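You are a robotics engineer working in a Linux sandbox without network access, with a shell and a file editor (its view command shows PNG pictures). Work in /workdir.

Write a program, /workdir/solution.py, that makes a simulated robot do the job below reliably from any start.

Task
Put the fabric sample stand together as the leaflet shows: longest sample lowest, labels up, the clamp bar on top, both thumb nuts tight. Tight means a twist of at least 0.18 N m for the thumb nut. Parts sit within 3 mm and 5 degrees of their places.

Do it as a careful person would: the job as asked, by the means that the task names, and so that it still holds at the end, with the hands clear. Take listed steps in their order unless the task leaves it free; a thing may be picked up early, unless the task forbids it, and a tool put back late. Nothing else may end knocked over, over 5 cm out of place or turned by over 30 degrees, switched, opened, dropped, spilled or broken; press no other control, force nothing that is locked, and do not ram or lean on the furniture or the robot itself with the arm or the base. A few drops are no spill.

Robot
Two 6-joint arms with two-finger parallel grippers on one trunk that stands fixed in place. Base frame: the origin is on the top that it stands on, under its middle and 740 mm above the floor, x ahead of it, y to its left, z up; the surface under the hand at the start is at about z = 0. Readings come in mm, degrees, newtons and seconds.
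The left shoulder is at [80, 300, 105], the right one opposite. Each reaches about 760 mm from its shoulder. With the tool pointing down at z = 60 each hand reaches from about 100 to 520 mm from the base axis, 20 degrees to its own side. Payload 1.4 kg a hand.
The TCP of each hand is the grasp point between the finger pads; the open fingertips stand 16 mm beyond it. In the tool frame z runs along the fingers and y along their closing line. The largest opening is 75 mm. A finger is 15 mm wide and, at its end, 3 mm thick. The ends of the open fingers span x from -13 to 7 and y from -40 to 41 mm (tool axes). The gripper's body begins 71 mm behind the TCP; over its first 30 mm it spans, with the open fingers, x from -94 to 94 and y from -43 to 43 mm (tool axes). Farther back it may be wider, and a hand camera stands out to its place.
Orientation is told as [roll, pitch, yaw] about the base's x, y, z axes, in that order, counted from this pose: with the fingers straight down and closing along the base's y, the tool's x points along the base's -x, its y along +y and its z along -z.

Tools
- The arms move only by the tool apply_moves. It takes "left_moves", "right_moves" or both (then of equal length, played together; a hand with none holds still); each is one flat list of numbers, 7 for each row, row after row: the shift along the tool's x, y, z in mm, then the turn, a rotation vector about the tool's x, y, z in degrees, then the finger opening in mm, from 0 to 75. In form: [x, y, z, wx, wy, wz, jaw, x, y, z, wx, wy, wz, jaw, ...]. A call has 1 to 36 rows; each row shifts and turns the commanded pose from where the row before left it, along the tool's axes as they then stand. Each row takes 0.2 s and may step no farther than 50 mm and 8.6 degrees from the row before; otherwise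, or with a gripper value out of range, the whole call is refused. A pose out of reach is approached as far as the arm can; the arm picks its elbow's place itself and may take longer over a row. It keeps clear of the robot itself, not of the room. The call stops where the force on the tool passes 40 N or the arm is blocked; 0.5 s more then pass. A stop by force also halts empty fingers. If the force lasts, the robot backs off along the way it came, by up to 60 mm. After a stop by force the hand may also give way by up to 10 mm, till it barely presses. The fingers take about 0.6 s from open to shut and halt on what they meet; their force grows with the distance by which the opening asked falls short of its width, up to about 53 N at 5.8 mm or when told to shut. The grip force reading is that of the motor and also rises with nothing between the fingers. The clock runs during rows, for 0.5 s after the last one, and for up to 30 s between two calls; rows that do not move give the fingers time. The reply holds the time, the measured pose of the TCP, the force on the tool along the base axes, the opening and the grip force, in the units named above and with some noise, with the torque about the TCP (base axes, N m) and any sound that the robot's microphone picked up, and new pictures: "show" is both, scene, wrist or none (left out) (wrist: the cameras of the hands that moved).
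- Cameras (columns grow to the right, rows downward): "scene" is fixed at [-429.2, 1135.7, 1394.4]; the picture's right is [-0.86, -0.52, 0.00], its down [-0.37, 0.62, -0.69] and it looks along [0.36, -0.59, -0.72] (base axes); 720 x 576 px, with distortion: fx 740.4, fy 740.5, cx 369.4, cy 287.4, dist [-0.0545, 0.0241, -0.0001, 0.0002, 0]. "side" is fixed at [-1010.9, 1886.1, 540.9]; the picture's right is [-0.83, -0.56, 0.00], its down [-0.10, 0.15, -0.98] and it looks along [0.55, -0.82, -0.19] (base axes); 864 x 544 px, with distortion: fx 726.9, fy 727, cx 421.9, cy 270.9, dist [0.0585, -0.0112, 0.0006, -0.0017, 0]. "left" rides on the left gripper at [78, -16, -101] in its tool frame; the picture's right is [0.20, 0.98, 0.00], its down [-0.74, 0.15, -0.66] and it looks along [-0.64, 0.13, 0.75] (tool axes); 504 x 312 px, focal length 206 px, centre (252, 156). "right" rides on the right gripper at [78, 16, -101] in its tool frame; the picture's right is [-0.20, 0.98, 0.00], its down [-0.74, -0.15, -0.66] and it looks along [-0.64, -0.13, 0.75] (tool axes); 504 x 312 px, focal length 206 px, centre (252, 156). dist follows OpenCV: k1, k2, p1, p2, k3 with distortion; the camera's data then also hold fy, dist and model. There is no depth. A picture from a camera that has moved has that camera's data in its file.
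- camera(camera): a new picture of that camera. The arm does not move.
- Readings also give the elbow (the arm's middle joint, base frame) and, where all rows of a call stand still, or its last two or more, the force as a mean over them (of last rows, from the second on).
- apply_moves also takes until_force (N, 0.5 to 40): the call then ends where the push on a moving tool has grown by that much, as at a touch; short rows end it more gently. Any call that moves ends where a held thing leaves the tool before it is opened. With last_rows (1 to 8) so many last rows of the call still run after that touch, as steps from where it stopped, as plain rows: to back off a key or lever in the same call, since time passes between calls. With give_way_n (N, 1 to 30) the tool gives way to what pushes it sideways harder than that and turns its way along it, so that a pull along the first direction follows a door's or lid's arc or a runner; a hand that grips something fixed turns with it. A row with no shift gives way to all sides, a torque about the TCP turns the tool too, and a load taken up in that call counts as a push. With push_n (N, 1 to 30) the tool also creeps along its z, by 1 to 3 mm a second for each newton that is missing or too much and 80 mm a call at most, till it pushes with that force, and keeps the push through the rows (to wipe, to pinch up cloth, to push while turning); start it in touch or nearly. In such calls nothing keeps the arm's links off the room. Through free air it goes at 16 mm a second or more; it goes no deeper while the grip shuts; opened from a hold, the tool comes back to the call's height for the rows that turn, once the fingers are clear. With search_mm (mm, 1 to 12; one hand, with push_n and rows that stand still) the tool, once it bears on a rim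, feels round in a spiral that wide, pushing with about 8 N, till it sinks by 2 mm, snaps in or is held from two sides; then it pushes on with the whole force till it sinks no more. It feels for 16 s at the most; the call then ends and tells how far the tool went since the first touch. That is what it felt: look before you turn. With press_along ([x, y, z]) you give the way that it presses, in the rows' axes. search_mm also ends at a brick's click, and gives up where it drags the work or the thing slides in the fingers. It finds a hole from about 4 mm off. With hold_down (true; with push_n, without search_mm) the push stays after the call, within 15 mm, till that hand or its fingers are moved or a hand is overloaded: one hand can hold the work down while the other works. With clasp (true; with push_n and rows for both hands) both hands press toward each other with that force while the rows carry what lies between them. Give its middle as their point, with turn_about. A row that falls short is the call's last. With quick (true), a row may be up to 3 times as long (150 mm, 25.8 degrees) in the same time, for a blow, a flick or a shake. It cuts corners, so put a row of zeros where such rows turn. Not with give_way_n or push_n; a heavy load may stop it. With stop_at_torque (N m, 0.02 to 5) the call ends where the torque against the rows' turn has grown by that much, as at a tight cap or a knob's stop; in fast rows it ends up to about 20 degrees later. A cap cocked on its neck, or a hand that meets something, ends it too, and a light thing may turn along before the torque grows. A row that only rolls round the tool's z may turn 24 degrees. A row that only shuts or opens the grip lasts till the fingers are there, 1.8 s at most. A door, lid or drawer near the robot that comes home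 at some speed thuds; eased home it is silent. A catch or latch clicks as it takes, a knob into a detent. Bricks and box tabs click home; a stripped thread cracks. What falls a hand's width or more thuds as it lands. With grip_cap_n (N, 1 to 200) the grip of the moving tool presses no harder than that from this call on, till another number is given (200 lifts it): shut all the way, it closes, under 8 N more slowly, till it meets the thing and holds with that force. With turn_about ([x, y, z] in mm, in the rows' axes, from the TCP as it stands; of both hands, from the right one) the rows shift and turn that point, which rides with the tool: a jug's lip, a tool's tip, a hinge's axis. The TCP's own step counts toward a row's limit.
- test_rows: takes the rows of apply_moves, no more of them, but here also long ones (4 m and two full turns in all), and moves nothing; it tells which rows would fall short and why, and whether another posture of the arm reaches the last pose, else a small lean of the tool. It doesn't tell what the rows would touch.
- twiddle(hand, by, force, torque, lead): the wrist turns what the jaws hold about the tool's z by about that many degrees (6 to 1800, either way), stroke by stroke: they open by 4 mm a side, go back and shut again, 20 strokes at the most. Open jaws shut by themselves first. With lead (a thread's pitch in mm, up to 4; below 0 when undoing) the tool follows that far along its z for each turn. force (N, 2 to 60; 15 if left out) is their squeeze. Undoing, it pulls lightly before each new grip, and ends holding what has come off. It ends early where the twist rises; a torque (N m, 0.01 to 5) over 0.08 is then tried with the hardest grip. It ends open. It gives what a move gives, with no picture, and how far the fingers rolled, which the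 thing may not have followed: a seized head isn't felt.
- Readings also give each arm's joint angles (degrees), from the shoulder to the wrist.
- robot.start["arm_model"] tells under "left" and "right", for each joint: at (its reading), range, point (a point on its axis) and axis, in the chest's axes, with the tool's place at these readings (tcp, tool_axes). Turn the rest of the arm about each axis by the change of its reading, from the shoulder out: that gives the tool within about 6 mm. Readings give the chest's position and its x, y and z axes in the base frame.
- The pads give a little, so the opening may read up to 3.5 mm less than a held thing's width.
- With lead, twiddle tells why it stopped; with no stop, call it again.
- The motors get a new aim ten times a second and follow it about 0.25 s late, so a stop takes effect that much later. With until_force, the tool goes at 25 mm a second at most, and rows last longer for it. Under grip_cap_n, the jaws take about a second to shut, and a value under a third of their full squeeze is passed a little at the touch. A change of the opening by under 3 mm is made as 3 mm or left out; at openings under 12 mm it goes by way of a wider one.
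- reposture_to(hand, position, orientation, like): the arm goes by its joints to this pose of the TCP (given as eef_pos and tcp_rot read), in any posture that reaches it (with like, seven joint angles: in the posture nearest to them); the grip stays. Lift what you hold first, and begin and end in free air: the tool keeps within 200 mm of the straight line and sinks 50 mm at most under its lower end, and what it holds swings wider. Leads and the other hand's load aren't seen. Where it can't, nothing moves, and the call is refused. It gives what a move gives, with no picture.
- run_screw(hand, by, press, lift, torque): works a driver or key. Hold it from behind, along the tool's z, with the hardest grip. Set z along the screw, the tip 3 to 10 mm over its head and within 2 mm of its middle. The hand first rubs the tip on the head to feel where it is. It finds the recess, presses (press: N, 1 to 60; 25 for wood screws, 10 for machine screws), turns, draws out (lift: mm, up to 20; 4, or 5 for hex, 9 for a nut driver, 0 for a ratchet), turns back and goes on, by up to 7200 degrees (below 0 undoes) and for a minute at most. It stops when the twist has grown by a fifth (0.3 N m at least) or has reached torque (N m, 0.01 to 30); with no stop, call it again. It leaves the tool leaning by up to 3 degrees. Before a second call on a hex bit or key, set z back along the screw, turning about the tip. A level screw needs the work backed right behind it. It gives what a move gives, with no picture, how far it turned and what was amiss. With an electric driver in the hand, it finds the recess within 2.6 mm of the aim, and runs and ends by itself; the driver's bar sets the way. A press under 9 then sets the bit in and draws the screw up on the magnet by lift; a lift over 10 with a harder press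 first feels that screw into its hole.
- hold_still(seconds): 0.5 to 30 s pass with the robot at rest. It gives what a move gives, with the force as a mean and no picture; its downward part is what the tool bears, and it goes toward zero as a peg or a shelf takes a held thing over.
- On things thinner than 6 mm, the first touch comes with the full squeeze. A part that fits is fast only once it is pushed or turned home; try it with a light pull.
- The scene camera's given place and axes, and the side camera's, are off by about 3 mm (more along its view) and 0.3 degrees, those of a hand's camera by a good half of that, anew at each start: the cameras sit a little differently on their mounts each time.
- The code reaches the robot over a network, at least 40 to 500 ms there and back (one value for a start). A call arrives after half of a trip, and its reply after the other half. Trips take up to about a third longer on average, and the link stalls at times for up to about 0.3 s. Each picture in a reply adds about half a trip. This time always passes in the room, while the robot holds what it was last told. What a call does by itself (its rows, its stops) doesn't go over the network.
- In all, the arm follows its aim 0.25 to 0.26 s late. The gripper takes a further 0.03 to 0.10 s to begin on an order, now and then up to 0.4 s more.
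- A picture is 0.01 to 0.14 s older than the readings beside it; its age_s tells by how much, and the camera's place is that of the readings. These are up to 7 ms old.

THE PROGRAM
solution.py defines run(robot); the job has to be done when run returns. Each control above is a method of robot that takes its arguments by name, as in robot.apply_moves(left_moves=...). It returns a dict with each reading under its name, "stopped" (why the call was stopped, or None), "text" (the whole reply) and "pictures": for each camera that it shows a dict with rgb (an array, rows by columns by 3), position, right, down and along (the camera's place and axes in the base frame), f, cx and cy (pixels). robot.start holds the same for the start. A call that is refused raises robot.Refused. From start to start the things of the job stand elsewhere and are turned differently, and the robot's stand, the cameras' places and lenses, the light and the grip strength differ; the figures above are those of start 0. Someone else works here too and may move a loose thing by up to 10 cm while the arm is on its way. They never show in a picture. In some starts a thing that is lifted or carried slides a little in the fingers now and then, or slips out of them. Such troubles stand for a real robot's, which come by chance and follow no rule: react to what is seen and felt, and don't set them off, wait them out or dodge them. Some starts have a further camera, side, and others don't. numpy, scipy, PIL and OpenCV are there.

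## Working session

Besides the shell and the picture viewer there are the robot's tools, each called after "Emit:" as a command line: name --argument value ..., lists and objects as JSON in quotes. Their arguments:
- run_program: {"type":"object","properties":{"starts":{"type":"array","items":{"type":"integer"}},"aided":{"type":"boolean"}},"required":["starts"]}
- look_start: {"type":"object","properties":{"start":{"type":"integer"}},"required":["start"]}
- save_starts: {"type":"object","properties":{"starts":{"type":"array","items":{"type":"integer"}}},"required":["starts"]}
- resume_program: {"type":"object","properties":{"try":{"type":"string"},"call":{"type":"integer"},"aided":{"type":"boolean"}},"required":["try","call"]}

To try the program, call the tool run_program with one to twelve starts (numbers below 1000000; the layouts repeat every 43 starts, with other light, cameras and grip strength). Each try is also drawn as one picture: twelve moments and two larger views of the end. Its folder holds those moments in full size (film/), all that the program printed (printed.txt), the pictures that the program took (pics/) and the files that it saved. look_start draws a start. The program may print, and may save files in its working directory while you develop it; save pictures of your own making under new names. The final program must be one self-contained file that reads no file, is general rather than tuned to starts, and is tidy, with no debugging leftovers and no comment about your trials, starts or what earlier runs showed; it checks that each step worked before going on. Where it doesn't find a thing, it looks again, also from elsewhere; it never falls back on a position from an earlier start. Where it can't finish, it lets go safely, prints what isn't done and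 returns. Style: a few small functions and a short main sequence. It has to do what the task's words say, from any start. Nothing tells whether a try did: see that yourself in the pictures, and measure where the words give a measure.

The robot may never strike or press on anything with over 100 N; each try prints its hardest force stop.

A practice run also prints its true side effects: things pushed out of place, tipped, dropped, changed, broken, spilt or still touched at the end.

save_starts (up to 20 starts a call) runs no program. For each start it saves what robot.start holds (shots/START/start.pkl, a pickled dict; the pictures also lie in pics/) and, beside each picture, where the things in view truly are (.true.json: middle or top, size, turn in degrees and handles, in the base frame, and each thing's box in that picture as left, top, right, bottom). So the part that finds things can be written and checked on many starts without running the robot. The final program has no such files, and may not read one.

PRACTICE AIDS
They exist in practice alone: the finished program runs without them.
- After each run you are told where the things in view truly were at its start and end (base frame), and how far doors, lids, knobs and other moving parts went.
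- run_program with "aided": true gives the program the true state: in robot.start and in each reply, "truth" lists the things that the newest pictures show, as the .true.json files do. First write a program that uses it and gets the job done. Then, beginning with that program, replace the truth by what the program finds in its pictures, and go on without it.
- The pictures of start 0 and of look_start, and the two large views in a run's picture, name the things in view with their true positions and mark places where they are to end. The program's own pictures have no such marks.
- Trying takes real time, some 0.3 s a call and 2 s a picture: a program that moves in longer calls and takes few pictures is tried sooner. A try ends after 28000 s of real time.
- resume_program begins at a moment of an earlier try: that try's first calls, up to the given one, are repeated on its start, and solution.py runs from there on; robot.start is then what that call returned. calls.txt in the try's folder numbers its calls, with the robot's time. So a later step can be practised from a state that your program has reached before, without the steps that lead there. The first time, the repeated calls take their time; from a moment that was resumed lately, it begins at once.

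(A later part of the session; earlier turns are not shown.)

```bash
cd /workdir && cat src/c_*.py src/d_*.py
```

```text
# ---------------------------------------------------------------- pictures

GAMMA = 2.0
FINGER = np.array([[x, y, 18] for x in (8, -14) for y in (-1, 5)]
                  + [[x, y, -50] for x in (9, -32) for y in (-1, 28)]
                  + [[x, y, -72] for x in (9, -50) for y in (-1, 28)], float)
CROSS = np.array([[0, 0], [3, 0], [-3, 0], [0, 3], [0, -3]])
PALM = np.array(list(product((9, -94), (-46, 46), (-69, -100))), float)


def camera_frame(picture):
    left, _, right = np.linalg.svd(np.array([picture["right"], picture["down"], picture["along"]]).T)
    return pose(picture["position"], left @ right)


class View:
    """A picture with its camera and, for each pixel, the depth up to which nothing is known to cover it."""

    def __init__(self, name, picture):
        self.name, self.picture = name, picture
        self.camera = camera_frame(picture)
        self.image = cv2.GaussianBlur((picture["rgb"].astype(np.float32) / 255)**GAMMA, (0, 0), 0.7)
        self.free = np.full(self.image.shape[:2], 1e4, np.float32)
        self.readings = self.slack = self.tool = self.by_errors = None

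    def project(self, points):
        """Pixels and depths of points."""
        local = (points - self.camera[:3, 3]) @ self.camera[:3, :3]
        depth = local[..., 2]
        flat = local[..., :2] / np.maximum(depth, 1.0)[..., None]
        lens = self.picture
        if lens.get("dist") is not None:
            k1, k2, p1, p2, k3 = lens["dist"]
            square = np.minimum((flat**2).sum(-1, keepdims=True), 2.0)
            flat = flat * (1 + square * (k1 + square * (k2 + square * k3)) + 2 * (flat @ [[p2], [p1]])) + square * [p2, p1]
        return flat * [lens["f"], lens.get("fy") or lens["f"]] + [lens["cx"] - 0.5, lens["cy"] - 0.5], depth

    def cover(self, points):
        """Mask the hull of points."""
        pixels, depth = self.project(points)
        if (depth > 10).sum() > 2:
            hull = cv2.convexHull(np.int32(np.clip(pixels[depth > 10], -5000, 5000).round()))
            self.free = np.minimum(self.free, cv2.fillConvexPoly(self.free.copy(), hull, depth.min() - 5))

    def cover_balls(self, balls):
        for pixel, depth, radius in zip(*self.project(balls[:, :3]), balls[:, 3]):
            if depth > radius + 20 and norm(pixel) < 5000:
                disc = np.int32(pixel).tolist(), int(self.picture["f"] * radius / depth)
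                self.free = np.minimum(self.free, cv2.circle(self.free.copy(), *disc, depth - radius, -1))

    def sample(self, pixels, image=None):
        grid = np.clip(pixels, -1e4, 1e4).astype(np.float32).reshape(len(pixels), -1, 2)
        image, method = (self.image, cv2.INTER_LINEAR) if image is None else (image, cv2.INTER_NEAREST)
        values = cv2.remap(image, grid, None, method, borderMode=cv2.BORDER_CONSTANT)
        return values.reshape(pixels.shape[:-1] + image.shape[2:])

    def shows(self, points, blockers=()):
        """Which points are in the picture and hidden neither by the robot nor by blockers."""
        pixels, depth = self.project(points)
        free = cv2.erode(self.free, np.ones((5, 5)), borderValue=0)
        seen = (depth > 30) & (self.sample(pixels, free) > depth)
        for size, frame in blockers:
            seen &= ~crosses_box(self.camera[:3, 3], points, size, frame)
        return seen

    def pull(self, points, directions):
        """How the pixels of points move along image directions for each mm that the points move."""
        local = (points - self.camera[:3, 3]) @ self.camera[:3, :3]
        depth = local[:, 2:]
        gradient = np.c_[directions, -(directions * local[:, :2]).sum(1, keepdims=True) / depth]
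        return (gradient * self.picture["f"] / depth) @ self.camera[:3, :3].T


def crosses_box(eye, points, size, frame, margin=2.0):
    start, ends = apply(inv(frame), [eye])[0], apply(inv(frame), points)
    high = np.array([size[0] / 2, size[1] / 2, size[2]]) + margin
    low = np.array([-high[0], -high[1], 0])
    rays = ends - start + 1e-9
    first, second = (low - start) / rays, (high - start) / rays
    enter, leave = np.minimum(first, second).max(-1), np.maximum(first, second).min(-1)
    return (enter < leave) & (enter < 1) & (leave > 0)


def tint(light):
    """Brightness and two hues, scaled so that shade counts for little."""
    red, green, blue = np.moveaxis(light**(1 / GAMMA), -1, 0)
    grey = (red + green + blue) / 3 + 0.03
    return np.stack([np.log(grey) / 3, (red - green) / grey, (blue - green) / grey], -1)


def face_tint(view, part, frame, blockers):
    """The tint of the part's upper face, or None where too little of it is in view."""
    points = apply(frame, part.outline()[0] * 0.6 + UP * part.size[2])
    points = points[view.shows(points, blockers)]
    return np.median(tint(view.sample(view.project(points)[0])), 0) if len(points) > 3 else None


def visible_edges(view, part, frame, blockers):
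    """Points on the part's edges, their outward normals, and the sign of the step in brightness there."""
    points, normals = part.outline()
    points, normals = apply(frame, points), normals @ frame[:3, :3].T
    facing = ((view.camera[:3, 3] - points) * normals).sum(1) > 0
    top = points + frame[:3, 2] * part.size[2]
    shaded = facing & (part.kind != "nut") & (frame[2, 3] < 12)
    use_top = ~facing | (part.kind != "nut")
    use_bottom = facing if part.kind == "nut" else shaded & (part.kind != "foot")
    name_plate = (normals @ frame[:3, 0] < -0.5) & (part.kind == "foot")
    signs = np.r_[-1.0 * (shaded & ~name_plate)[use_top], shaded[use_bottom]]
    points, normals = np.r_[top[use_top], points[use_bottom]], np.r_[normals[use_top], normals[use_bottom]]
    seen = view.shows(points, blockers)
    return points[seen], normals[seen], signs[seen]


def match_edges(view, part, frame, blockers, radius):
    """Edge points, the image normals there, how far along them the picture has each edge (or nan), how clearly."""
    points, outward, signs = visible_edges(view, part, frame, blockers)
    if len(points) == 0:
        return points, np.zeros((0, 2)), np.zeros(0), np.zeros(0)
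    pixels, depth = view.project(points)
    along = view.project(points + np.cross(frame[:3, 2], outward))[0] - pixels
    along /= norm(along, axis=1, keepdims=True) + 1e-9
    across = along[:, ::-1] * [-1, 1]
    across *= np.sign(((view.project(points + outward)[0] - pixels) * across).sum(1))[:, None]
    steps = np.arange(-radius - 3, radius + 3.1, 0.5)
    spread = np.arange(-1, 2) * (0.5 if part.kind == "nut" else 1.5)
    grid = pixels[:, None, None] + steps[:, None, None] * across[:, None, None] + spread[:, None] * along[:, None, None]
    light, free = view.sample(grid).mean(2), view.sample(grid[:, :, 1], view.free) > depth[:, None]
    inner, outer, steps = light[:, :-8], light[:, 8:], steps[4:-4]
    slope = (light[:, 5:-3] - light[:, 3:-5]) * 255 / GAMMA
    strength = np.where(signs[:, None] == 0, norm(slope, axis=2), signs[:, None] * slope.sum(2) / np.sqrt(3))
    gain = ((inner + outer).mean(2) / 2 + 0.003)**(1 / GAMMA - 1) * free[:, 3:-5] * free[:, 5:-3]
    contrast = np.maximum(strength * gain, 0)
    appeal = contrast / (contrast + 12) * np.exp(-0.5 * (steps / radius)**2)
    face = face_tint(view, part, frame, blockers)
    if face is not None:
        scale = [0, 0.5, 0.5] if part.kind == "nut" else 1
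        inside, outside = (norm((tint(side) - face) * scale, axis=2) for side in (inner, outer))
        appeal /= 1 + np.where(signs[:, None] > 0, 0, inside / (0.06 + 0.25 * outside))**2
    appeal[:, 1:-1] *= (strength[:, 1:-1] >= strength[:, :-2]) & (strength[:, 1:-1] >= strength[:, 2:])
    each, peak = np.arange(len(points)), 1 + np.argmax(appeal[:, 1:-1], 1)
    before, best, after = (strength[each, peak + k] for k in (-1, 0, 1))
    offset = steps[peak] + 0.25 * (before - after) / np.minimum(before - 2 * best + after, -1e-6)
    clear = appeal[each, peak]
    return points, across, np.where(clear > 0.1, offset, np.nan), clear / 0.7


def match_holes(view, part, frame, blockers, radius=3.0):
    """For each hole in view: its middle and where the picture has it, in the plane of the part's face."""
    steps = np.arange(-12, 12.1, 0.5)
    flat = np.stack(np.meshgrid(steps, steps, [0]), -1)[:, :, 0]
    rim = norm(flat, axis=-1)
    found = []
    for hole in part.holes:
        points = apply(frame, hole + flat)
        if not view.shows(points[rim < 9], blockers).all():
            continue
        patch = view.sample(view.project(points)[0])**(1 / GAMMA)
        face = np.median(patch[rim > 9], axis=0)
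        contrast = norm(patch - face, axis=-1)
        level, grain = np.percentile(contrast[rim < 8], 85), np.median(contrast[rim > 9])
        contrast = np.clip(contrast / (0.5 * level + 1e-6), 0.4, 1) - 0.4
        middle = np.zeros(3)
        for _ in range(8):
            weight = contrast * (norm(flat - middle, axis=-1) < 8.5)
            middle = (flat * weight[..., None]).sum((0, 1)) / (weight.sum() + 1e-9)
        if norm(middle) < radius and level > 0.03 + 2 * grain:
            found.append(apply(frame, [hole, hole + middle]))
    return found


def measure(view, part, frame, blockers, radius, holes=True):
    """Misfits in pixels between the picture and the part at frame, with the points and their pull."""
    matches = match_edges(view, part, frame, blockers, radius)
    points, across, misfit, weight = (column[~np.isnan(matches[2])] for column in matches)
    for expected, found in match_holes(view, part, frame, blockers, 6.0) if holes and part.where != "stand" else ():
        points, across = np.r_[points, [expected] * 2], np.r_[across, np.eye(2)]
        misfit = np.r_[misfit, view.project(found)[0] - view.project(expected)[0]]
        weight = np.r_[weight, 15.0, 15.0]
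    weight = weight / (1 + (misfit / max(0.5, radius / 3))**2)
    return points, view.pull(points, across), misfit, weight


def twist_rows(points, pull, origin):
    """How misfits answer to a twist of the points about origin."""
    return np.c_[pull, np.radians(np.cross(points - origin, pull))]


def support(view, part, frame, blockers):
    """How many edge points of the part should be seen, and which share of them the picture confirms."""
    found = np.abs(match_edges(view, part, frame, blockers, 3)[2]) < 1.3
    count = (found | (visible_edges(view, part, frame, blockers)[2] >= 0)).sum()
    return count, found.sum() / max(count, 1)


def agreement(view, part, frames, blockers):
    """For each frame: how many of the part's ends, holes and label the view bears out, less twice those it denies."""
    face, end = face_tint(view, part, frames[len(frames) // 2], blockers), part.size[0] / 2
    if face is None or part.kind == "nut":
        return np.zeros(len(frames))
    marks = [[[(side * (end + 8), y), (side * (end - 5), y)] for y in (14, 19)] for side in (-1, 1)]
    marks += [[[(x, 0), (x + step, 0)] for step in (-12, 12)] for x in part.holes[:, 0]]
    marks += [[[(LABEL_FROM_END - end, y), (20 - end, y)] for y in (-12, 2)]] * (part.kind == "sample")
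    spots = np.array([[*(mark + CROSS), beside] for mark, beside in np.reshape(marks, (-1, 2, 2))])
    points = apply(frames, np.insert(spots.reshape(-1, 2), 2, part.size[2], axis=1))
    tints = tint(view.sample(view.project(points)[0])).reshape(len(frames), len(spots), -1, 3)
    own, off_face = tint(np.array(part.colour)**GAMMA), (tints[:, :, -1] - face) * [0.6, 1, 1]
    contrast, first_hole, label = tints - tints[:, :, -1:], 4, 4 + 2 * len(part.holes)
    ray = view.camera[:3, 3] - frames[len(frames) // 2, :3, 3]
    blur = 1 + 0.04 * norm(ray)**3 / (view.picture["f"]**2 * abs(ray[2]) + 1)
    contrast = np.c_[norm(contrast[:, :first_hole, 0], axis=-1) / (0.025 + 0.1 * norm(own)),
                     -contrast[:, first_hole:label, :, 0].min(2) * blur / 0.06, contrast[:, label:, :, 0].max(2) / 0.03]
    stands_out = 1 - 1 / (1 + contrast**3)
    on_face = 1 / (1 + (norm(off_face, axis=-1) / (norm(off_face + own * [0.6, 1, 1], axis=-1) + 1e-6))**4)
    votes = (2 * np.minimum(stands_out, on_face) - 1) * view.shows(points, blockers).reshape(tints.shape[:3]).all(2)
    votes[:, label:] = np.maximum(votes[:, label:], -0.3 if part.faint else -1)
    return np.minimum(votes, 2 * votes).sum(1) / 2


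def shown(view, part, frame, blockers):
    """Whether the view bears out the part at frame."""
    return (support(view, part, frame, blockers)[1] > 0.5
            and (part.where == "stand" or agreement(view, part, frame[None], blockers)[0] > -0.5))
# ---------------------------------------------------------------- the map

JOINT_ERROR = np.array([0.6, 0.7, 1.0, 2.5, 2.0, 3.0])
JOINT_DRIFT = np.array([0.08, 0.08, 0.12, 0.12, 0.12, 0.12])
BACKLASH = np.array([0.135, 0.04, 0.02, 0.03, 0.12, 0.13])
STAND_ERROR = np.array([3.0, 3.0, 4.0, 0.4, 0.7, 0.2])
BACKLASH_ERROR = np.array([0.05, 0.02, 0.02, 0.03, 0.06, 0.06])
MOUNT_ERROR = np.array([2.0, 2.0, 2.0, 0.3, 0.3, 0.3])
SCENE_ERROR = np.array([4.0, 4.0, 4.0, 0.3, 0.3, 0.3])
SCALE_ERROR = np.full(6, 0.6)
REST_JOINTS = np.array([0.0, 25.0, 73.5, 81.5, 0.0, 0.0])
GRIP_ERROR = np.array([1.3, 0.8, 1.0, 0.7, 0.7, 1.5])
SLIP_ERROR = np.array([4.0, 0.5, 2.0, 1.0, 4.0, 1.0])
FIND_ERROR = np.array([8.0, 8.0, 12.0, 3.0, 3.0, 4.0])


class World:
    """A Kalman filter over the places of the parts and the errors of arms and cameras."""

    def __init__(self, start):
        self.parts = kit()
        self.foot = self.parts[0]
        self.mounts = {side: inv(read_pose(start, side)) @ camera_frame(start["pictures"][side]) for side in BASES}
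        self.postures = {side: inverse(side, read_pose(start, side)) for side in BASES}
        self.last_joints, self.parked = dict(self.postures), dict.fromkeys(BASES, FOLDED)
        self.bench = self.leaflet = None
        arm_error = np.r_[JOINT_ERROR, JOINT_DRIFT, SCALE_ERROR, BACKLASH_ERROR, STAND_ERROR, MOUNT_ERROR]
        spreads = [arm_error, arm_error, SCENE_ERROR] + [np.ones(3)] * len(self.parts)
        ends = np.cumsum([len(spread) for spread in spreads])
        slots = [slice(end - len(spread), end) for end, spread in zip(ends, spreads)]
        self.slots = dict(zip(("left", "right", "scene"), slots))
        for part, slot in zip(self.parts, slots[3:]):
            part.slot = slot
        self.state, self.covariance = np.zeros(ends[-1]), np.diag(np.concatenate(spreads)**2)

    def frame(self, part):
        frame = planar(*self.state[part.slot], part.base)
        return self.frame(self.foot) @ frame if part.where == "stand" else frame

    def place(self, part, frame, where="table", spread=15.0):
        """Forget what was known of the part's place and start afresh from frame."""
        if where == "stand":
            frame = inv(self.frame(self.foot)) @ frame
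        self.state[part.slot] = *frame[:2, 3], heading(frame[:3, 0])
        self.covariance[part.slot], self.covariance[:, part.slot] = 0, 0
        self.covariance[part.slot, part.slot] = np.diag([spread, spread, min(spread / 2, 10)])**2
        part.where, part.base = where, 0.0 if where == "table" else frame[2, 3]

    def on(self, *places):
        return [part for part in self.parts if part.where in places]

    def blockers(self, but):
        """The sizes and frames of the things that may hide this part."""
        return [(part.size, self.frame(part)) for part in self.on("table", "stand")
                if part is not but and (but.where != "stand" or part.base > but.base)]

    def joint_error(self, side, readings, slack, errors=None):
        """How far the links stand from their motors; slack runs from -1 to 1 through the gears' play."""
        offset, drift, scale, backlash = (self.state[self.slots[side]] if errors is None else errors)[:24].reshape(4, 6)
        return offset + drift + scale * (readings - REST_JOINTS) / 100 - (BACKLASH + backlash) * slack

    def stand(self, side, errors=None):
        """The shift and tilt of an arm's base; the readings are zeroed so that they hold at rest."""
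        errors, base = self.state[self.slots[side]] if errors is None else errors, pose((*BASES[side], 0))
        read, true = forward(side, [REST_JOINTS, REST_JOINTS + errors[:6]])[:, :3, 3]
        return pose(read - true) @ nudged(base, errors[24:30]) @ inv(base)

    def camera(self, view, errors):
        if view.name not in BASES:
            return nudged(camera_frame(view.picture), errors)
        joints = view.readings + self.joint_error(view.name, view.readings, view.slack, errors)
        tool = self.stand(view.name, errors) @ forward(view.name, joints)
        return tool @ nudged(self.mounts[view.name], errors[30:])

    def aim_view(self, view):
        errors = self.state[self.slots[view.name]]
        view.camera = self.camera(view, errors)
        if view.name in BASES:
            view.tool = view.camera @ inv(nudged(self.mounts[view.name], errors[30:]))

    def age(self, side, joints):
        """Let the part of an arm's error that hangs on its posture fade with the way it has gone."""
        keep = np.exp(-0.05 - norm(joints - self.last_joints[side]) / 60)
        drift = np.arange(6, 12) + self.slots[side].start
        self.state[drift] *= keep
        self.covariance[drift] *= keep
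        self.covariance[:, drift] *= keep
        self.covariance[drift, drift] += (1 - keep**2) * JOINT_DRIFT**2
        self.last_joints[side] = joints

    def rows(self, view, part, points, pull):
        """How the pixels of these points of the part answer to the state."""
        rows = np.zeros((len(points), len(self.state)))
        rows[:, self.slots[view.name]] = -twist_rows(points, pull, view.camera[:3, 3]) @ view.by_errors
        rows[:, part.slot] = twist_rows(points, pull, self.frame(part)[:3, 3])[:, [0, 1, 5]]
        if part.where == "stand":
            foot = self.frame(self.foot)
            rows[:, part.slot] = rows[:, part.slot] @ foot[:3, :3]
            rows[:, self.foot.slot] = twist_rows(points, pull, foot[:3, 3])[:, [0, 1, 5]]
        return rows

    def spot_rows(self, view, part, spots):
        """How the pixels of these spots, given in the part's frame, answer to the state."""
        points = apply(self.frame(part), spots).repeat(2, axis=0)
        return self.rows(view, part, points, view.pull(points, np.tile(np.eye(2), (len(spots), 1))))

    def doubt(self, view, part):
        """By how many pixels the part may stand off its expected place in the view."""
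        rows = self.spot_rows(view, part, spots_in_view(view, part, self.frame(part)))
        return np.sqrt((rows @ self.covariance * rows).sum() / 4)

    def sight(self, view, part, frame):
        """Take in that the part shows at frame; if the map can't explain that, the part has been moved."""
        spots = spots_in_view(view, part, frame)
        for _ in range(3):
            rows = self.spot_rows(view, part, spots)
            misfit = (view.project(apply(frame, spots))[0] - view.project(apply(self.frame(part), spots))[0]).ravel()
            weights = inv(rows @ self.covariance @ rows.T + 3.0**2 * np.eye(8))
            if part.where == "table" and misfit @ weights @ misfit < 25:
                gain = self.covariance @ rows.T @ weights
                self.state += gain @ misfit
                self.covariance -= gain @ rows @ self.covariance
                break
            self.place(part, frame, spread=60.0)
        self.aim_view(view)

    def absorb(self, view, parts):
        """Fit the state to the edges of these parts in the view."""
        prior, information = self.state.copy(), inv(self.covariance)
        widest = 2.5 * max(self.doubt(view, part) for part in parts)
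        for radius in [wide for wide in (16, 12, 8) if wide < widest] + [6, 4, 3, 2, 2]:
            total, push = information.copy(), information @ (prior - self.state)
            for part in parts:
                points, pull, misfit, weight = measure(view, part, self.frame(part), self.blockers(part), radius)
                rows = self.rows(view, part, points, pull)
                far = np.maximum(1.0, norm(points - view.camera[:3, 3], axis=1) / 280)
                weighted = rows.T * weight / (max(1.0, radius / 2) * far)**2
                total, push = total + weighted @ rows, push + weighted @ misfit
            self.state += np.linalg.solve(total, push)
            self.aim_view(view)
        self.covariance = inv(total)

    def confirm(self, view, parts):
        """Fit the state to those of the parts that the view shows where the map has them, and return these."""
        while parts:
            before = self.state.copy(), self.covariance.copy()
            self.absorb(view, parts)
            kept = [part for part in parts if shown(view, part, self.frame(part), self.blockers(part))]
            if kept == parts:
                break
            self.state, self.covariance = before
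            self.aim_view(view)
            parts = kept
        return parts

    def in_view(self, view):
        """The parts on the table and on top of the stack that should show well, the best marked first."""
        stack = [part for part in self.on("stand") if part.kind != "nut" and self.foot.where == "table"]
        ranges = {part: norm(self.frame(part)[:3, 3] - view.camera[:3, 3]) for part in self.on("table") + stack[-1:]}
        near = [part for part in ranges if view.name == "scene" or ranges[part] < 520]
        return [part for part in sorted(near, key=lambda part: (part.kind != "sample", ranges[part]))
                if len(visible_edges(view, part, self.frame(part), self.blockers(part))[0]) > 12]

    def view(self, name, picture, opening=0.0, slack=0.0):
        """The picture with the best known place of its camera and with the gripper masked."""
        view = View(name, picture)
        if name in BASES:
            view.readings, view.slack = inverse(name, view.camera @ inv(self.mounts[name])), slack
            view.camera = self.mounts[name]
            finger = FINGER + [0, opening / 2, 0]
            for hull in (finger, finger * [1, -1, 1], PALM):
                view.cover(hull)
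            self.age(name, view.readings)
        view.by_errors = sensitivity(lambda errors: self.camera(view, errors), self.state[self.slots[name]])
        self.aim_view(view)
        return view


def spots_in_view(view, part, frame):
    """Four spots around the part's face, in its frame, spread over as much of it as the picture holds."""
    rim = part.outline()[0] + UP * part.size[2]
    seen = view.shows(apply(frame, rim))
    rim = rim[seen] if seen.sum() > 3 else rim
    return rim[(np.arange(1, 8, 2) * len(rim)) // 8]


def fit_frame(view, part, frame, pivot, spread, radii, blockers=(), holes=True):
    """The part's frame that suits its edges and holes in the view; spread tells how far off it may be about pivot."""
    axes, origin, moved = np.kron(np.eye(2), pivot[:3, :3]), pivot[:3, 3], np.zeros(6)
    information = axes @ np.diag(spread**-2.0) @ axes.T
    for radius in radii:
        points, pull, misfit, weight = measure(view, part, frame, blockers, radius, holes)
        rows = twist_rows(points, pull, origin)
        weighted = rows.T * weight / max(1.0, radius / 2)**2
        change = np.linalg.solve(information + weighted @ rows, weighted @ misfit - information @ moved)
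        frame, moved = nudged(pose(origin), change) @ pose(-origin) @ frame, moved + change
    return frame
```

```bash
cd /workdir && cat src/e_*.py src/f_*.py
```

```text
# ---------------------------------------------------------------- room to move

ROOM, CRUISE = 30.0, 140.0
TABLE = (pose((0, 0, -100)), np.array([2000.0, 2000.0, 100.0]), 0.0)
LEAFLET_TILT, LEAFLET_SIZE = 29.0, (420.0, 303.0)
FINGER_BALLS = np.array([[-9, 1.5, 14, 2], [4, 1.5, 14, 2], [-10, 4, 2, 5], [2, 4, 2, 5], [-14, 8, -18, 9],
                         [0, 8, -18, 9], [-22, 14, -45, 15], [-2, 14, -45, 15], [-48, 16, -55, 14],
                         [-78, 18, -64, 13]], float)
BODY_BALLS = np.array([[x, y, -86, 15] for x in (-78, -45, -12) for y in (-48, -16, 16, 48)]
                      + [[78, y, -101, 20] for y in (-16, 16)]
                      + [[35, 0, -105, 15], [-44, 0, -130, 38], [-44, 0, -175, 42]], float)
TABLE_SIZE, WALL_BEHIND, WALL_RIGHT = (860.0, 1200.0), 415.0, 595.0
WHOLE_HAND = np.array([[0, 0, -25, 52], [-44, 0, -100, 70], [65, 0, -101, 36], [-44, 0, -175, 45]], float)
POLE_BALLS = np.array([[0, 0, 0, 64], [0, 0, 35, 60], [0, 0, 85, 42], [-160, 0, 600, 40], [-165, 0, 680, 45]]
                      + [[-0.37 * rise, 0, 110 + rise, 30] for rise in range(0, 460, 40)]
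                      + [[-100, y, 660, 55] for y in (-45, 0, 45)], float)


def placed(frames, balls):
    """Balls (x, y, z, radius) carried by frames."""
    middles = apply(frames, balls[:, :3])
    return np.concatenate([middles, np.broadcast_to(balls[:, 3:], middles.shape[:-1] + (1,))], -1)


def part_balls(part):
    rim = part.outline(step=14)[0]
    points = np.r_[rim * (1 - part.size[2] / np.array(part.size)), rim[:len(rim) // 2] * [1, 0, 0]]
    return np.c_[points + UP * part.size[2] / 2, np.full(len(points), part.size[2] / 2)]


def hand_balls(jaw):
    finger = FINGER_BALLS + [0, jaw / 2, 0, 0]
    return np.r_[finger, finger * [1, -1, 1, 1], BODY_BALLS]


def link_balls(side, joints):
    """Balls over the upper arm, the forearm and the wrist's motor."""
    points = arm_points(side, joints)
    shares = np.array([[0.35, 0.65, 0, 0], [0, 1, 0, 0], [0, 0.7, 0.3, 0], [0, 0.35, 0.65, 0], [0, 0, 1, 0]])
    forearm = points[..., 2, :] - points[..., 1, :]
    motor = points[..., 3, :] + 60 * forearm / norm(forearm, axis=-1, keepdims=True)
    middles = np.concatenate([shares @ points, motor[..., None, :]], -2)
    radii = np.broadcast_to([[45.0], [65], [65], [50], [42], [45]], middles.shape[:-1] + (1,))
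    return np.concatenate([middles, radii], -1)


def arm_balls(side, joints, carried):
    return np.concatenate([placed(forward(side, joints), carried), link_balls(side, joints)], -2)


def box(size, frame):
    """An obstacle: the frame of its middle, its half sizes, and a radius that rounds it."""
    return frame @ pose(UP * size[2] / 2), np.array(size) / 2, 0.0


def balls_as_obstacles(balls):
    return [(pose(ball[:3]), np.zeros(3), ball[3]) for ball in balls]


def board(leaflet):
    """The size and frame of the leaflet's board, from the frame of its lower edge."""
    return (4, *LEAFLET_SIZE), leaflet @ pose(turn=rot((0, LEAFLET_TILT, 0)))


def fixtures(world):
    """The robot's own base and, once they are known, the walls and the leaflet."""
    things = balls_as_obstacles(POLE_BALLS + [0, 0, 0, 9])
    for base in BASES.values():
        things += [box((76, 204, 5), pose((*base, 0))), box((90, 90, 150), pose((*base, 0))),
                   *balls_as_obstacles([(*base, SHOULDER_HEIGHT, 90)])]
    if world.bench is not None:
        things += [box((200, 4000, 2000), world.bench @ pose((WALL_BEHIND + 100, 0, -100))),
                   box((4000, 200, 2000), world.bench @ pose((0, -WALL_RIGHT - 100, -100)))]
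        things += [box((7, 7, z), world.frame(world.foot) @ pose((x, y, 0))) for x, y, z in POSTS]
    if world.leaflet is not None:
        things += [box(*board(world.leaflet)), box((190, LEAFLET_SIZE[0], 4), world.leaflet @ pose((93, 0, 0)))]
    return things


def obstacles(world, side=None, but=(), postures=None):
    """What the arm on this side has to keep clear of, with the other arm parked or as postures has it."""
    things = fixtures(world)
    if side:
        things += balls_as_obstacles(arm_balls(OTHER[side], (postures or world.parked)[OTHER[side]], WHOLE_HAND))
    return things + [box(part.size, world.frame(part)) for part in world.on("table", "stand") if part not in but]


def clearance(balls, things):
    """The least gap between each set of balls and the obstacles, up to ROOM."""
    middles, gap = balls[..., :3].reshape(-1, 3), np.full(balls[..., 0].size, np.inf)
    for frame, half, radius in things:
        reach = np.abs(frame[:3, :3]) @ half + radius + balls[..., 3].max() + ROOM
        near = np.flatnonzero(np.abs(middles[:, 0] - frame[0, 3]) < reach[0])
        near = near[(np.abs(middles[near, 1:] - frame[1:3, 3]) < reach[1:]).all(1)]
        beyond = np.abs((middles[near] - frame[:3, 3]) @ frame[:3, :3]) - half
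        gap[near] = np.minimum(gap[near], norm(np.maximum(beyond, 0), axis=1) + np.minimum(beyond.max(1), 0) - radius)
    return np.minimum((gap.reshape(balls.shape[:-1]) - balls[..., 3]).min(-1), ROOM)


def parking(world, side):
    """Joints that hold an idle arm folded and swung as far outward as the walls allow."""
    options = FOLDED + np.sign(BASES[side][1]) * np.outer(range(50, -1, -10), SWING)
    return options[clearance(placed(forward(side, options), WHOLE_HAND), fixtures(world)).argmax()]


def strain(joints):
    """A cost that grows toward the ends of the joints' ranges and with a straight elbow."""
    margin = np.minimum(joints - JOINT_LOW, JOINT_HIGH - joints)
    cost = (np.maximum(0, 1 - margin / [15, 15, 40, 10, 15, 15])**2).sum(-1) + (joints[..., 5] / 200)**2
    return np.where(margin.min(-1) < 0, np.inf, cost)


def rate(side, tools, jaw=None, things=(), rise=20.0):
    """The cost of coming down to these tool poses; endless where one is out of reach or blocked."""
    joints = inverse(side, tools)
    cost = strain(joints) + strain(inverse(side, raised(tools, rise))) / 2
    within = np.isfinite(cost)
    if things and within.any():
        gap = clearance(arm_balls(side, joints[within], hand_balls(jaw)), things)
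        cost[within] += np.where(gap < 1, np.inf, 3 * np.maximum(0, 1 - gap / 12)**2)
    return cost


def lifted(side, joints, height):
    """Joints with the tool that much higher: straight up as far as is easy, the rest by the shoulder."""
    tool = forward(side, joints)
    rises = np.linspace(0, height, 9)
    straight = inverse(side, np.array([raised(tool, rise) for rise in rises]))
    best = np.argmin(strain(straight) - rises / 60)
    lever = norm(tool[:2, 3] - BASES[side]) - SHOULDER_OUT
    return (straight[best] if best else joints) - SHOULDER * np.degrees((height - rises[best]) / lever)


def route(world, side, start, goal, carried):
    """Joint values that lead from start to goal with the most room, or None."""
    things = obstacles(world, side, postures=world.postures) + [TABLE]
    leave, arrive = (lifted(side, joints, max(0, CRUISE - forward(side, joints)[2, 3])) for joints in (start, goal))
    paths = [[start, goal], [start, leave, arrive, goal]]
    for reach, (height, lean) in product((200, 290, 380), ((160, 12), (230, 30))):
        hub = inverse(side, tool_pose((*(BASES[side] + [reach, 0]), height), 0, lean))
        first, second = (np.r_[end[0], hub[1:5], end[5]] for end in (start, goal))
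        paths += [[start, leave, (first + second) / 2, arrive, goal], [start, leave, first, second, arrive, goal],
                  [start, leave, first, np.r_[first[:5], 0], np.r_[second[:5], 0], second, arrive, goal]]
    costs = []
    for path in paths:
        joints = np.concatenate([np.linspace(here, there, int(norm((there - here) * LEVERS) / 20) + 2)
                                 for here, there in zip(path, path[1:])])
        gap = clearance(arm_balls(side, joints, carried), things)
        blocked = gap.min() < min(3, gap[0] - 2, gap[-1] - 2)
        costs.append(np.inf if blocked else len(joints) + 20 * ((1 - gap / ROOM)**2).sum())
        if gap.min() >= min(gap[0], gap[-1]) - 1 and (gap < ROOM).sum() < 8:
            return path[1:]
    return paths[np.argmin(costs)][1:] if np.isfinite(min(costs)) else None


# ---------------------------------------------------------------- grasps and plans

LEANS = (0, 8, 15, 20, 24, 28, 33, 38)


@dataclass
class Plan:
    """Which arm takes a part how, and whether it mounts it, lays it down or drags it at the target."""
    cost: float
    action: str
    side: str
    grasp: np.ndarray
    target: np.ndarray


def opening(part):
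    return part.size[1] + 18


def grasps(part):
    """Tool poses in the part's frame, with their costs for carrying it and for mounting it."""
    if part.kind == "nut":
        yaws, leans = np.array(list(product(range(0, 360, 15), LEANS))).T
        tools = [tool_pose(unit(yaw) * lean / 20, yaw, lean) for yaw, lean in zip(yaws, leans)]
        return np.array(tools) @ TIP, 0 * leans, ((leans - 12) / 25)**2
    reach = part.size[0] / 2 - 12
    alongs = np.linspace(-reach, reach, int(reach / 6) + 1)
    yaws, alongs, leans = np.array(list(product((0, 180), alongs, LEANS))).T
    tools = [tool_pose((along, 0, 0), yaw, lean) for yaw, along, lean in zip(yaws, alongs, leans)]
    past_hole = alongs * np.cos(np.radians(yaws)) - part.holes[0, 0]
    mounting = (past_hole / 45)**2 + ((leans - 18) / 20)**2
    return np.array(tools) @ TIP, (alongs / 70)**2 + (leans / 60)**2, mounting


def seats(world, part):
    """The frames that are right for the part on the stand, in the foot's frame."""
    mounted = world.on("stand")
    if part.kind == "nut":
        post = POSTS[-1 - sum(other.kind == "nut" for other in mounted)]
        return np.array([planar(*post[:2], yaw, post[2] - NUT_LEAD_IN) for yaw in range(0, 360, 15)])
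    height = world.foot.size[2] + 0.6 + sum(other.size[2] for other in mounted)
    along = POSTS[1, 0] - part.holes[1, 0]
    return np.array([planar(along, 0, yaw, height) for yaw in ((0, 180) if part.kind == "bar" else (0,))])


def mounting_costs(world, part, side, tools):
    """For each grasp the cost of mounting the part with it, and the seat that suits it best."""
    frames = seats(world, part)
    things = obstacles(world, side, but=[part, world.foot] + world.on("stand"))
    seated = world.frame(world.foot) @ frames[:, None] @ tools
    over_posts = raised(seated, POSTS[0, 2] + 15 - frames[0, 2, 3])
    cost = 2 * rate(side, over_posts, rise=8)
    if part.kind != "nut":
        cost += rate(side, seated, opening(part), things, rise=0) / 2
    return cost.min(0), frames[cost.argmin(0)]


def free_spots(world, part):
    """Frames on the table where the part would lie clear of everything."""
    yaws = range(0, 360, 20) if part.kind != "nut" else (0,)
    spots = np.array([planar(*spot) for spot in product(range(140, 520, 25), range(-475, 500, 25), yaws)])
    corners = apply(spots, np.array(list(product((-0.5, 0.5), (-0.5, 0.5), (0,)))) * part.size)
    on_table = (np.abs(apply(inv(world.bench), corners)[..., :2]) < np.array(TABLE_SIZE) / 2 - 50).all((1, 2))
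    spots, things = spots[on_table & (corners[..., 0].min(-1) > 60)], obstacles(world, but=[part])
    if world.foot.where == "lost":
        things.append(box(np.add(world.foot.size, [150, 150, 0]), world.frame(world.foot)))
    spots = spots[clearance(placed(spots, np.array([[0, 0, 4, part.size[1] / 2]])), things) > 10]
    return spots[clearance(placed(spots, part_balls(part)), things) > 14]


def transfers(world, part, tools, pick, mount):
    """Plans that lay the part on a free spot from which it can be mounted."""
    spots, things = free_spots(world, part), {side: obstacles(world, side, but=[part]) for side in BASES}

    def cheapest(costs, check_room):
        best = {side: np.argsort(costs[side])[:14] for side in BASES}
        totals = np.hstack([costs[side][best[side]] + rate(side, spots[:, None] @ tools[best[side]], opening(part),
                                                           things[side] if check_room else ()) for side in BASES])
        choices = [(side, tools[index]) for side in BASES for index in best[side]]
        return totals.min(1), [choices[k] for k in totals.argmin(1)]

    if len(spots):
        spots = spots[np.argsort(cheapest(pick, False)[0] + np.minimum(cheapest(mount, False)[0], 20))[:250]]
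        (laying, choices), taking = cheapest(pick, True), cheapest(mount, True)[0]
        for spot, cost, choice in zip(spots, 2.5 + laying + np.minimum(taking, 20), choices):
            yield Plan(cost, "lay", *choice, spot)


def drags(world, part):
    """Plans that press the shut fingers on the part and draw it toward an arm."""
    frame = world.frame(part)
    inset = 1 - np.array([24, 24, 0]) / part.size
    for side, point in product(BASES, apply(frame, part.outline(step=30)[0] * inset + UP * part.size[2])):
        things, outward = obstacles(world, side, but=[part]), point - [*BASES[side], point[2]]
        tools = np.array([tool_pose(point, heading(outward), lean) @ planar(0, 0, roll) @ TIP
                          for lean, roll in product((15, 25, 35, 42, 48, 54), (0, -90, 90))])
        cost = rate(side, tools, 0, things + [TABLE], rise=0) + np.arange(len(tools)) / 30
        for way in np.arange(30, norm(outward) - 380, 30):
            shift = pose(-way * outward / norm(outward))
            if not np.isfinite(cost.min()) or clearance(placed(shift @ frame, part_balls(part)), things) < 8:
                break
            total = cost + rate(side, shift @ tools, 0, things + [TABLE])
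            yield Plan(9 + total.min() + (norm(outward) - way - 380) / 40, "drag", side,
                       inv(frame) @ tools[total.argmin()], shift @ frame)


def reluctance(part, tools):
    """A cost for tool poses like those that have been tried on the part in vain."""
    return sum(2 * np.exp(-(norm(tools[:, :3, 3] - tried[:3, 3], axis=1) / 25)**2
                          - (norm(tools[:, :3, :3] - tried[:3, :3], axis=(1, 2)) / 0.6)**2) for tried in part.tried)


def plan_for(world, part):
    """The best plan that mounts the part or brings it nearer to that, or None."""
    tools, carrying, mounting = grasps(part)
    picks, plans, pick, mount = world.frame(part) @ tools, [], {}, {}
    for side in BASES:
        pick[side] = carrying + reluctance(part, picks) + rate(side, picks, opening(part), obstacles(world, side, [part]))
        cost, seat = mounting_costs(world, part, side, tools)
        total, mount[side] = pick[side] + cost + mounting, carrying + cost + mounting
        plans.append(Plan(total.min(), "mount", side, tools[total.argmin()], seat[total.argmin()]))
    if min(plan.cost for plan in plans) > 3.5:
        plans += transfers(world, part, tools, pick, mount)
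    if min(plan.cost for plan in plans) > 9 and part.kind != "nut":
        plans += drags(world, part)
    best = min(plans, key=lambda plan: plan.cost)
    return best if np.isfinite(best.cost) else None
# ---------------------------------------------------------------- the arms

DEAD_BAND = np.array([0.25, 0.9, 0.65, 0.8, 0.75, 0.75])


class Trouble(Exception):
    """A step didn't work."""


class Arm:
    """One arm, driven in joint space with a lead that makes up for the friction in its joints."""

    def __init__(self, robot, world, side):
        self.robot, self.world, self.side = robot, world, side
        self.reply = robot.start
        self.restart()
        self.way, self.slack, self.trim = np.zeros((3, 6))
        self.jaw = 75.0
        self.part = self.hold = None

    def sensed(self, name):
        return self.reply[f"{self.side}_{name}"]

    @property
    def readings(self):
        return inverse(self.side, read_pose(self.reply, self.side))

    @property
    def joints(self):
        """Where the links truly stand."""
        return self.readings + self.world.joint_error(self.side, self.readings, self.slack)

    @property
    def tool(self):
        return self.world.stand(self.side) @ forward(self.side, self.joints)

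    @property
    def load(self):
        """The frame of the part in the hand."""
        return self.tool @ self.hold

    def solve(self, poses):
        return inverse(self.side, inv(self.world.stand(self.side)) @ poses)

    def steps(self, start, end, step):
        """Joint values that lead from start to end in rows that the robot accepts."""
        for count in range(1, 200):
            joints = np.linspace(start, end, count + 1)
            poses = forward(self.side, joints)
            changes = inv(poses[:-1]) @ poses[1:]
            if norm(changes[:, :3, 3], axis=1).max() <= step and norm(rotvec(changes[:, :3, :3]), axis=1).max() <= 8.4:
                break
        return joints[1:]

    def row_to(self, aim):
        """The row that takes the command to these joints, rounded as the robot rounds it."""
        change = inv(self.command) @ forward(self.side, aim)
        shift, turn = change[:3, 3].round(1), rotvec(change[:3, :3]).round(2)
        self.aim, self.command = aim, self.command @ pose(shift, rot(turn))
        return [*shift.tolist(), *turn.tolist(), float(self.jaw)]

    def restart(self):
        self.aim, self.command = self.readings, read_pose(self.reply, self.side)

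    def send(self, aims, step):
        """Send the command through these joint values; return the stretch on which it fell short, if any."""
        aims = [self.aim, *np.clip(aims, -JOINT_ENDS, JOINT_ENDS)]
        joints = np.concatenate([self.steps(start, end, step) for start, end in zip(aims, aims[1:])])
        for stretch in np.array_split(joints, -(-len(joints) // 36)):
            start, rows = self.aim, [number for aim in stretch for number in self.row_to(aim)]
            self.reply = self.robot.apply_moves(**{self.side + "_moves": rows})
            self.world.postures[self.side] = self.readings
            if self.reply["stopped"] or "out of reach" in self.reply["text"]:
                self.restart()
                return [start, *stretch]
        return None

    def play(self, aims, step=45.0, rest=1):
        """Go through these joint values, and back again if they lead out of reach."""
        short = self.send([*aims, *[aims[-1]] * rest], step)
        if short:
            if not self.reply["stopped"]:
                self.send(short[-2::-1], step)
            raise Trouble(f"the {self.side} arm was stopped")

    def sync(self):
        """Make sure of the commanded pose; the hand has to be in free air."""
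        self.restart()
        self.reply = self.robot.reposture_to(hand=self.side, position=self.sensed("eef_pos"),
                                             orientation=self.sensed("tcp_rot"))

    def move(self, path, **options):
        """Bring the links through these angles."""
        aims, passed = [], [self.readings]
        for before, after in zip([self.joints, *path], path):
            self.way = np.where(abs(after - before) * LEVERS > 0.3, np.sign(after - before), self.way)
            passed.append(after - self.world.joint_error(self.side, after, self.way))
            aims.append(passed[-1] + self.way * DEAD_BAND + self.trim)
        self.play(aims, **options)
        self.track(passed[:-1])

    def track(self, passed):
        """Follow the play in the gears along the readings passed."""
        for change in np.diff([*passed, self.readings], axis=0):
            self.slack = np.clip(self.slack + change / BACKLASH.max(), -1, 1)

    def travel(self, goal):
        """Go to these joint values by a free route."""
        carried = hand_balls(self.jaw if self.part is None else self.part.size[1])
        if self.part:
            carried = np.r_[carried, placed(self.hold, part_balls(self.part))]
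        path = route(self.world, self.side, self.joints, goal, carried)
        if path is None:
            raise Trouble(f"the {self.side} arm has no free way")
        self.trim[:] = 0
        self.move(path, rest=3)

    def above(self, target, height):
        return lifted(self.side, self.solve(target), height)

    def rise(self, height):
        self.move([lifted(self.side, self.joints, height * share) for share in (0.3, 0.6, 1)], step=15)

    def line(self, target, spacing=25.0, **options):
        """Move the tool straight to the target."""
        start = self.tool
        twist = twist_between(start, target)
        count = int(max(norm(twist[:3]) / spacing, norm(twist[3:]) / 8)) + 1
        self.move(self.solve(np.array([nudged(start, twist * (k + 1) / count) for k in range(count)])), **options)

    def hover(self, target, rise=10.0):
        """Come to the target from above, each joint always from the same side, and learn from what is missed."""
        goal, above = self.solve(target), self.above(target, rise)
        way = np.where(abs(goal - above) * LEVERS > 4, np.sign(goal - above), 1)
        back = above - way * np.maximum(0, 4 / LEVERS - way * (goal - above))
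        self.move([above, back, back, (back + goal) / 2, goal])
        self.trim += (0.5 - 0.2 * SHOULDER) * np.clip(goal - self.joints, -1.5, 1.5)

    def dip(self, depth):
        """Lower the tool by the shoulder alone, which leaves its place over the stand as it is."""
        start = self.readings
        lever = norm(self.tool[:2, 3] - BASES[self.side]) - SHOULDER_OUT
        self.play([start + self.trim + SHOULDER * (np.degrees(depth / lever) + DEAD_BAND)], step=5)
        self.track([start])

    def grip(self, jaw):
        self.jaw = jaw
        self.play([self.aim], rest=2)

    def grips(self, part):
        return abs(self.sensed("width") - part.size[1] + 1.2) < 2.5

    def look(self):
        picture = self.robot.camera(camera=self.side)["pictures"][self.side]
        return self.world.view(self.side, picture, self.sensed("width"), self.slack)
```

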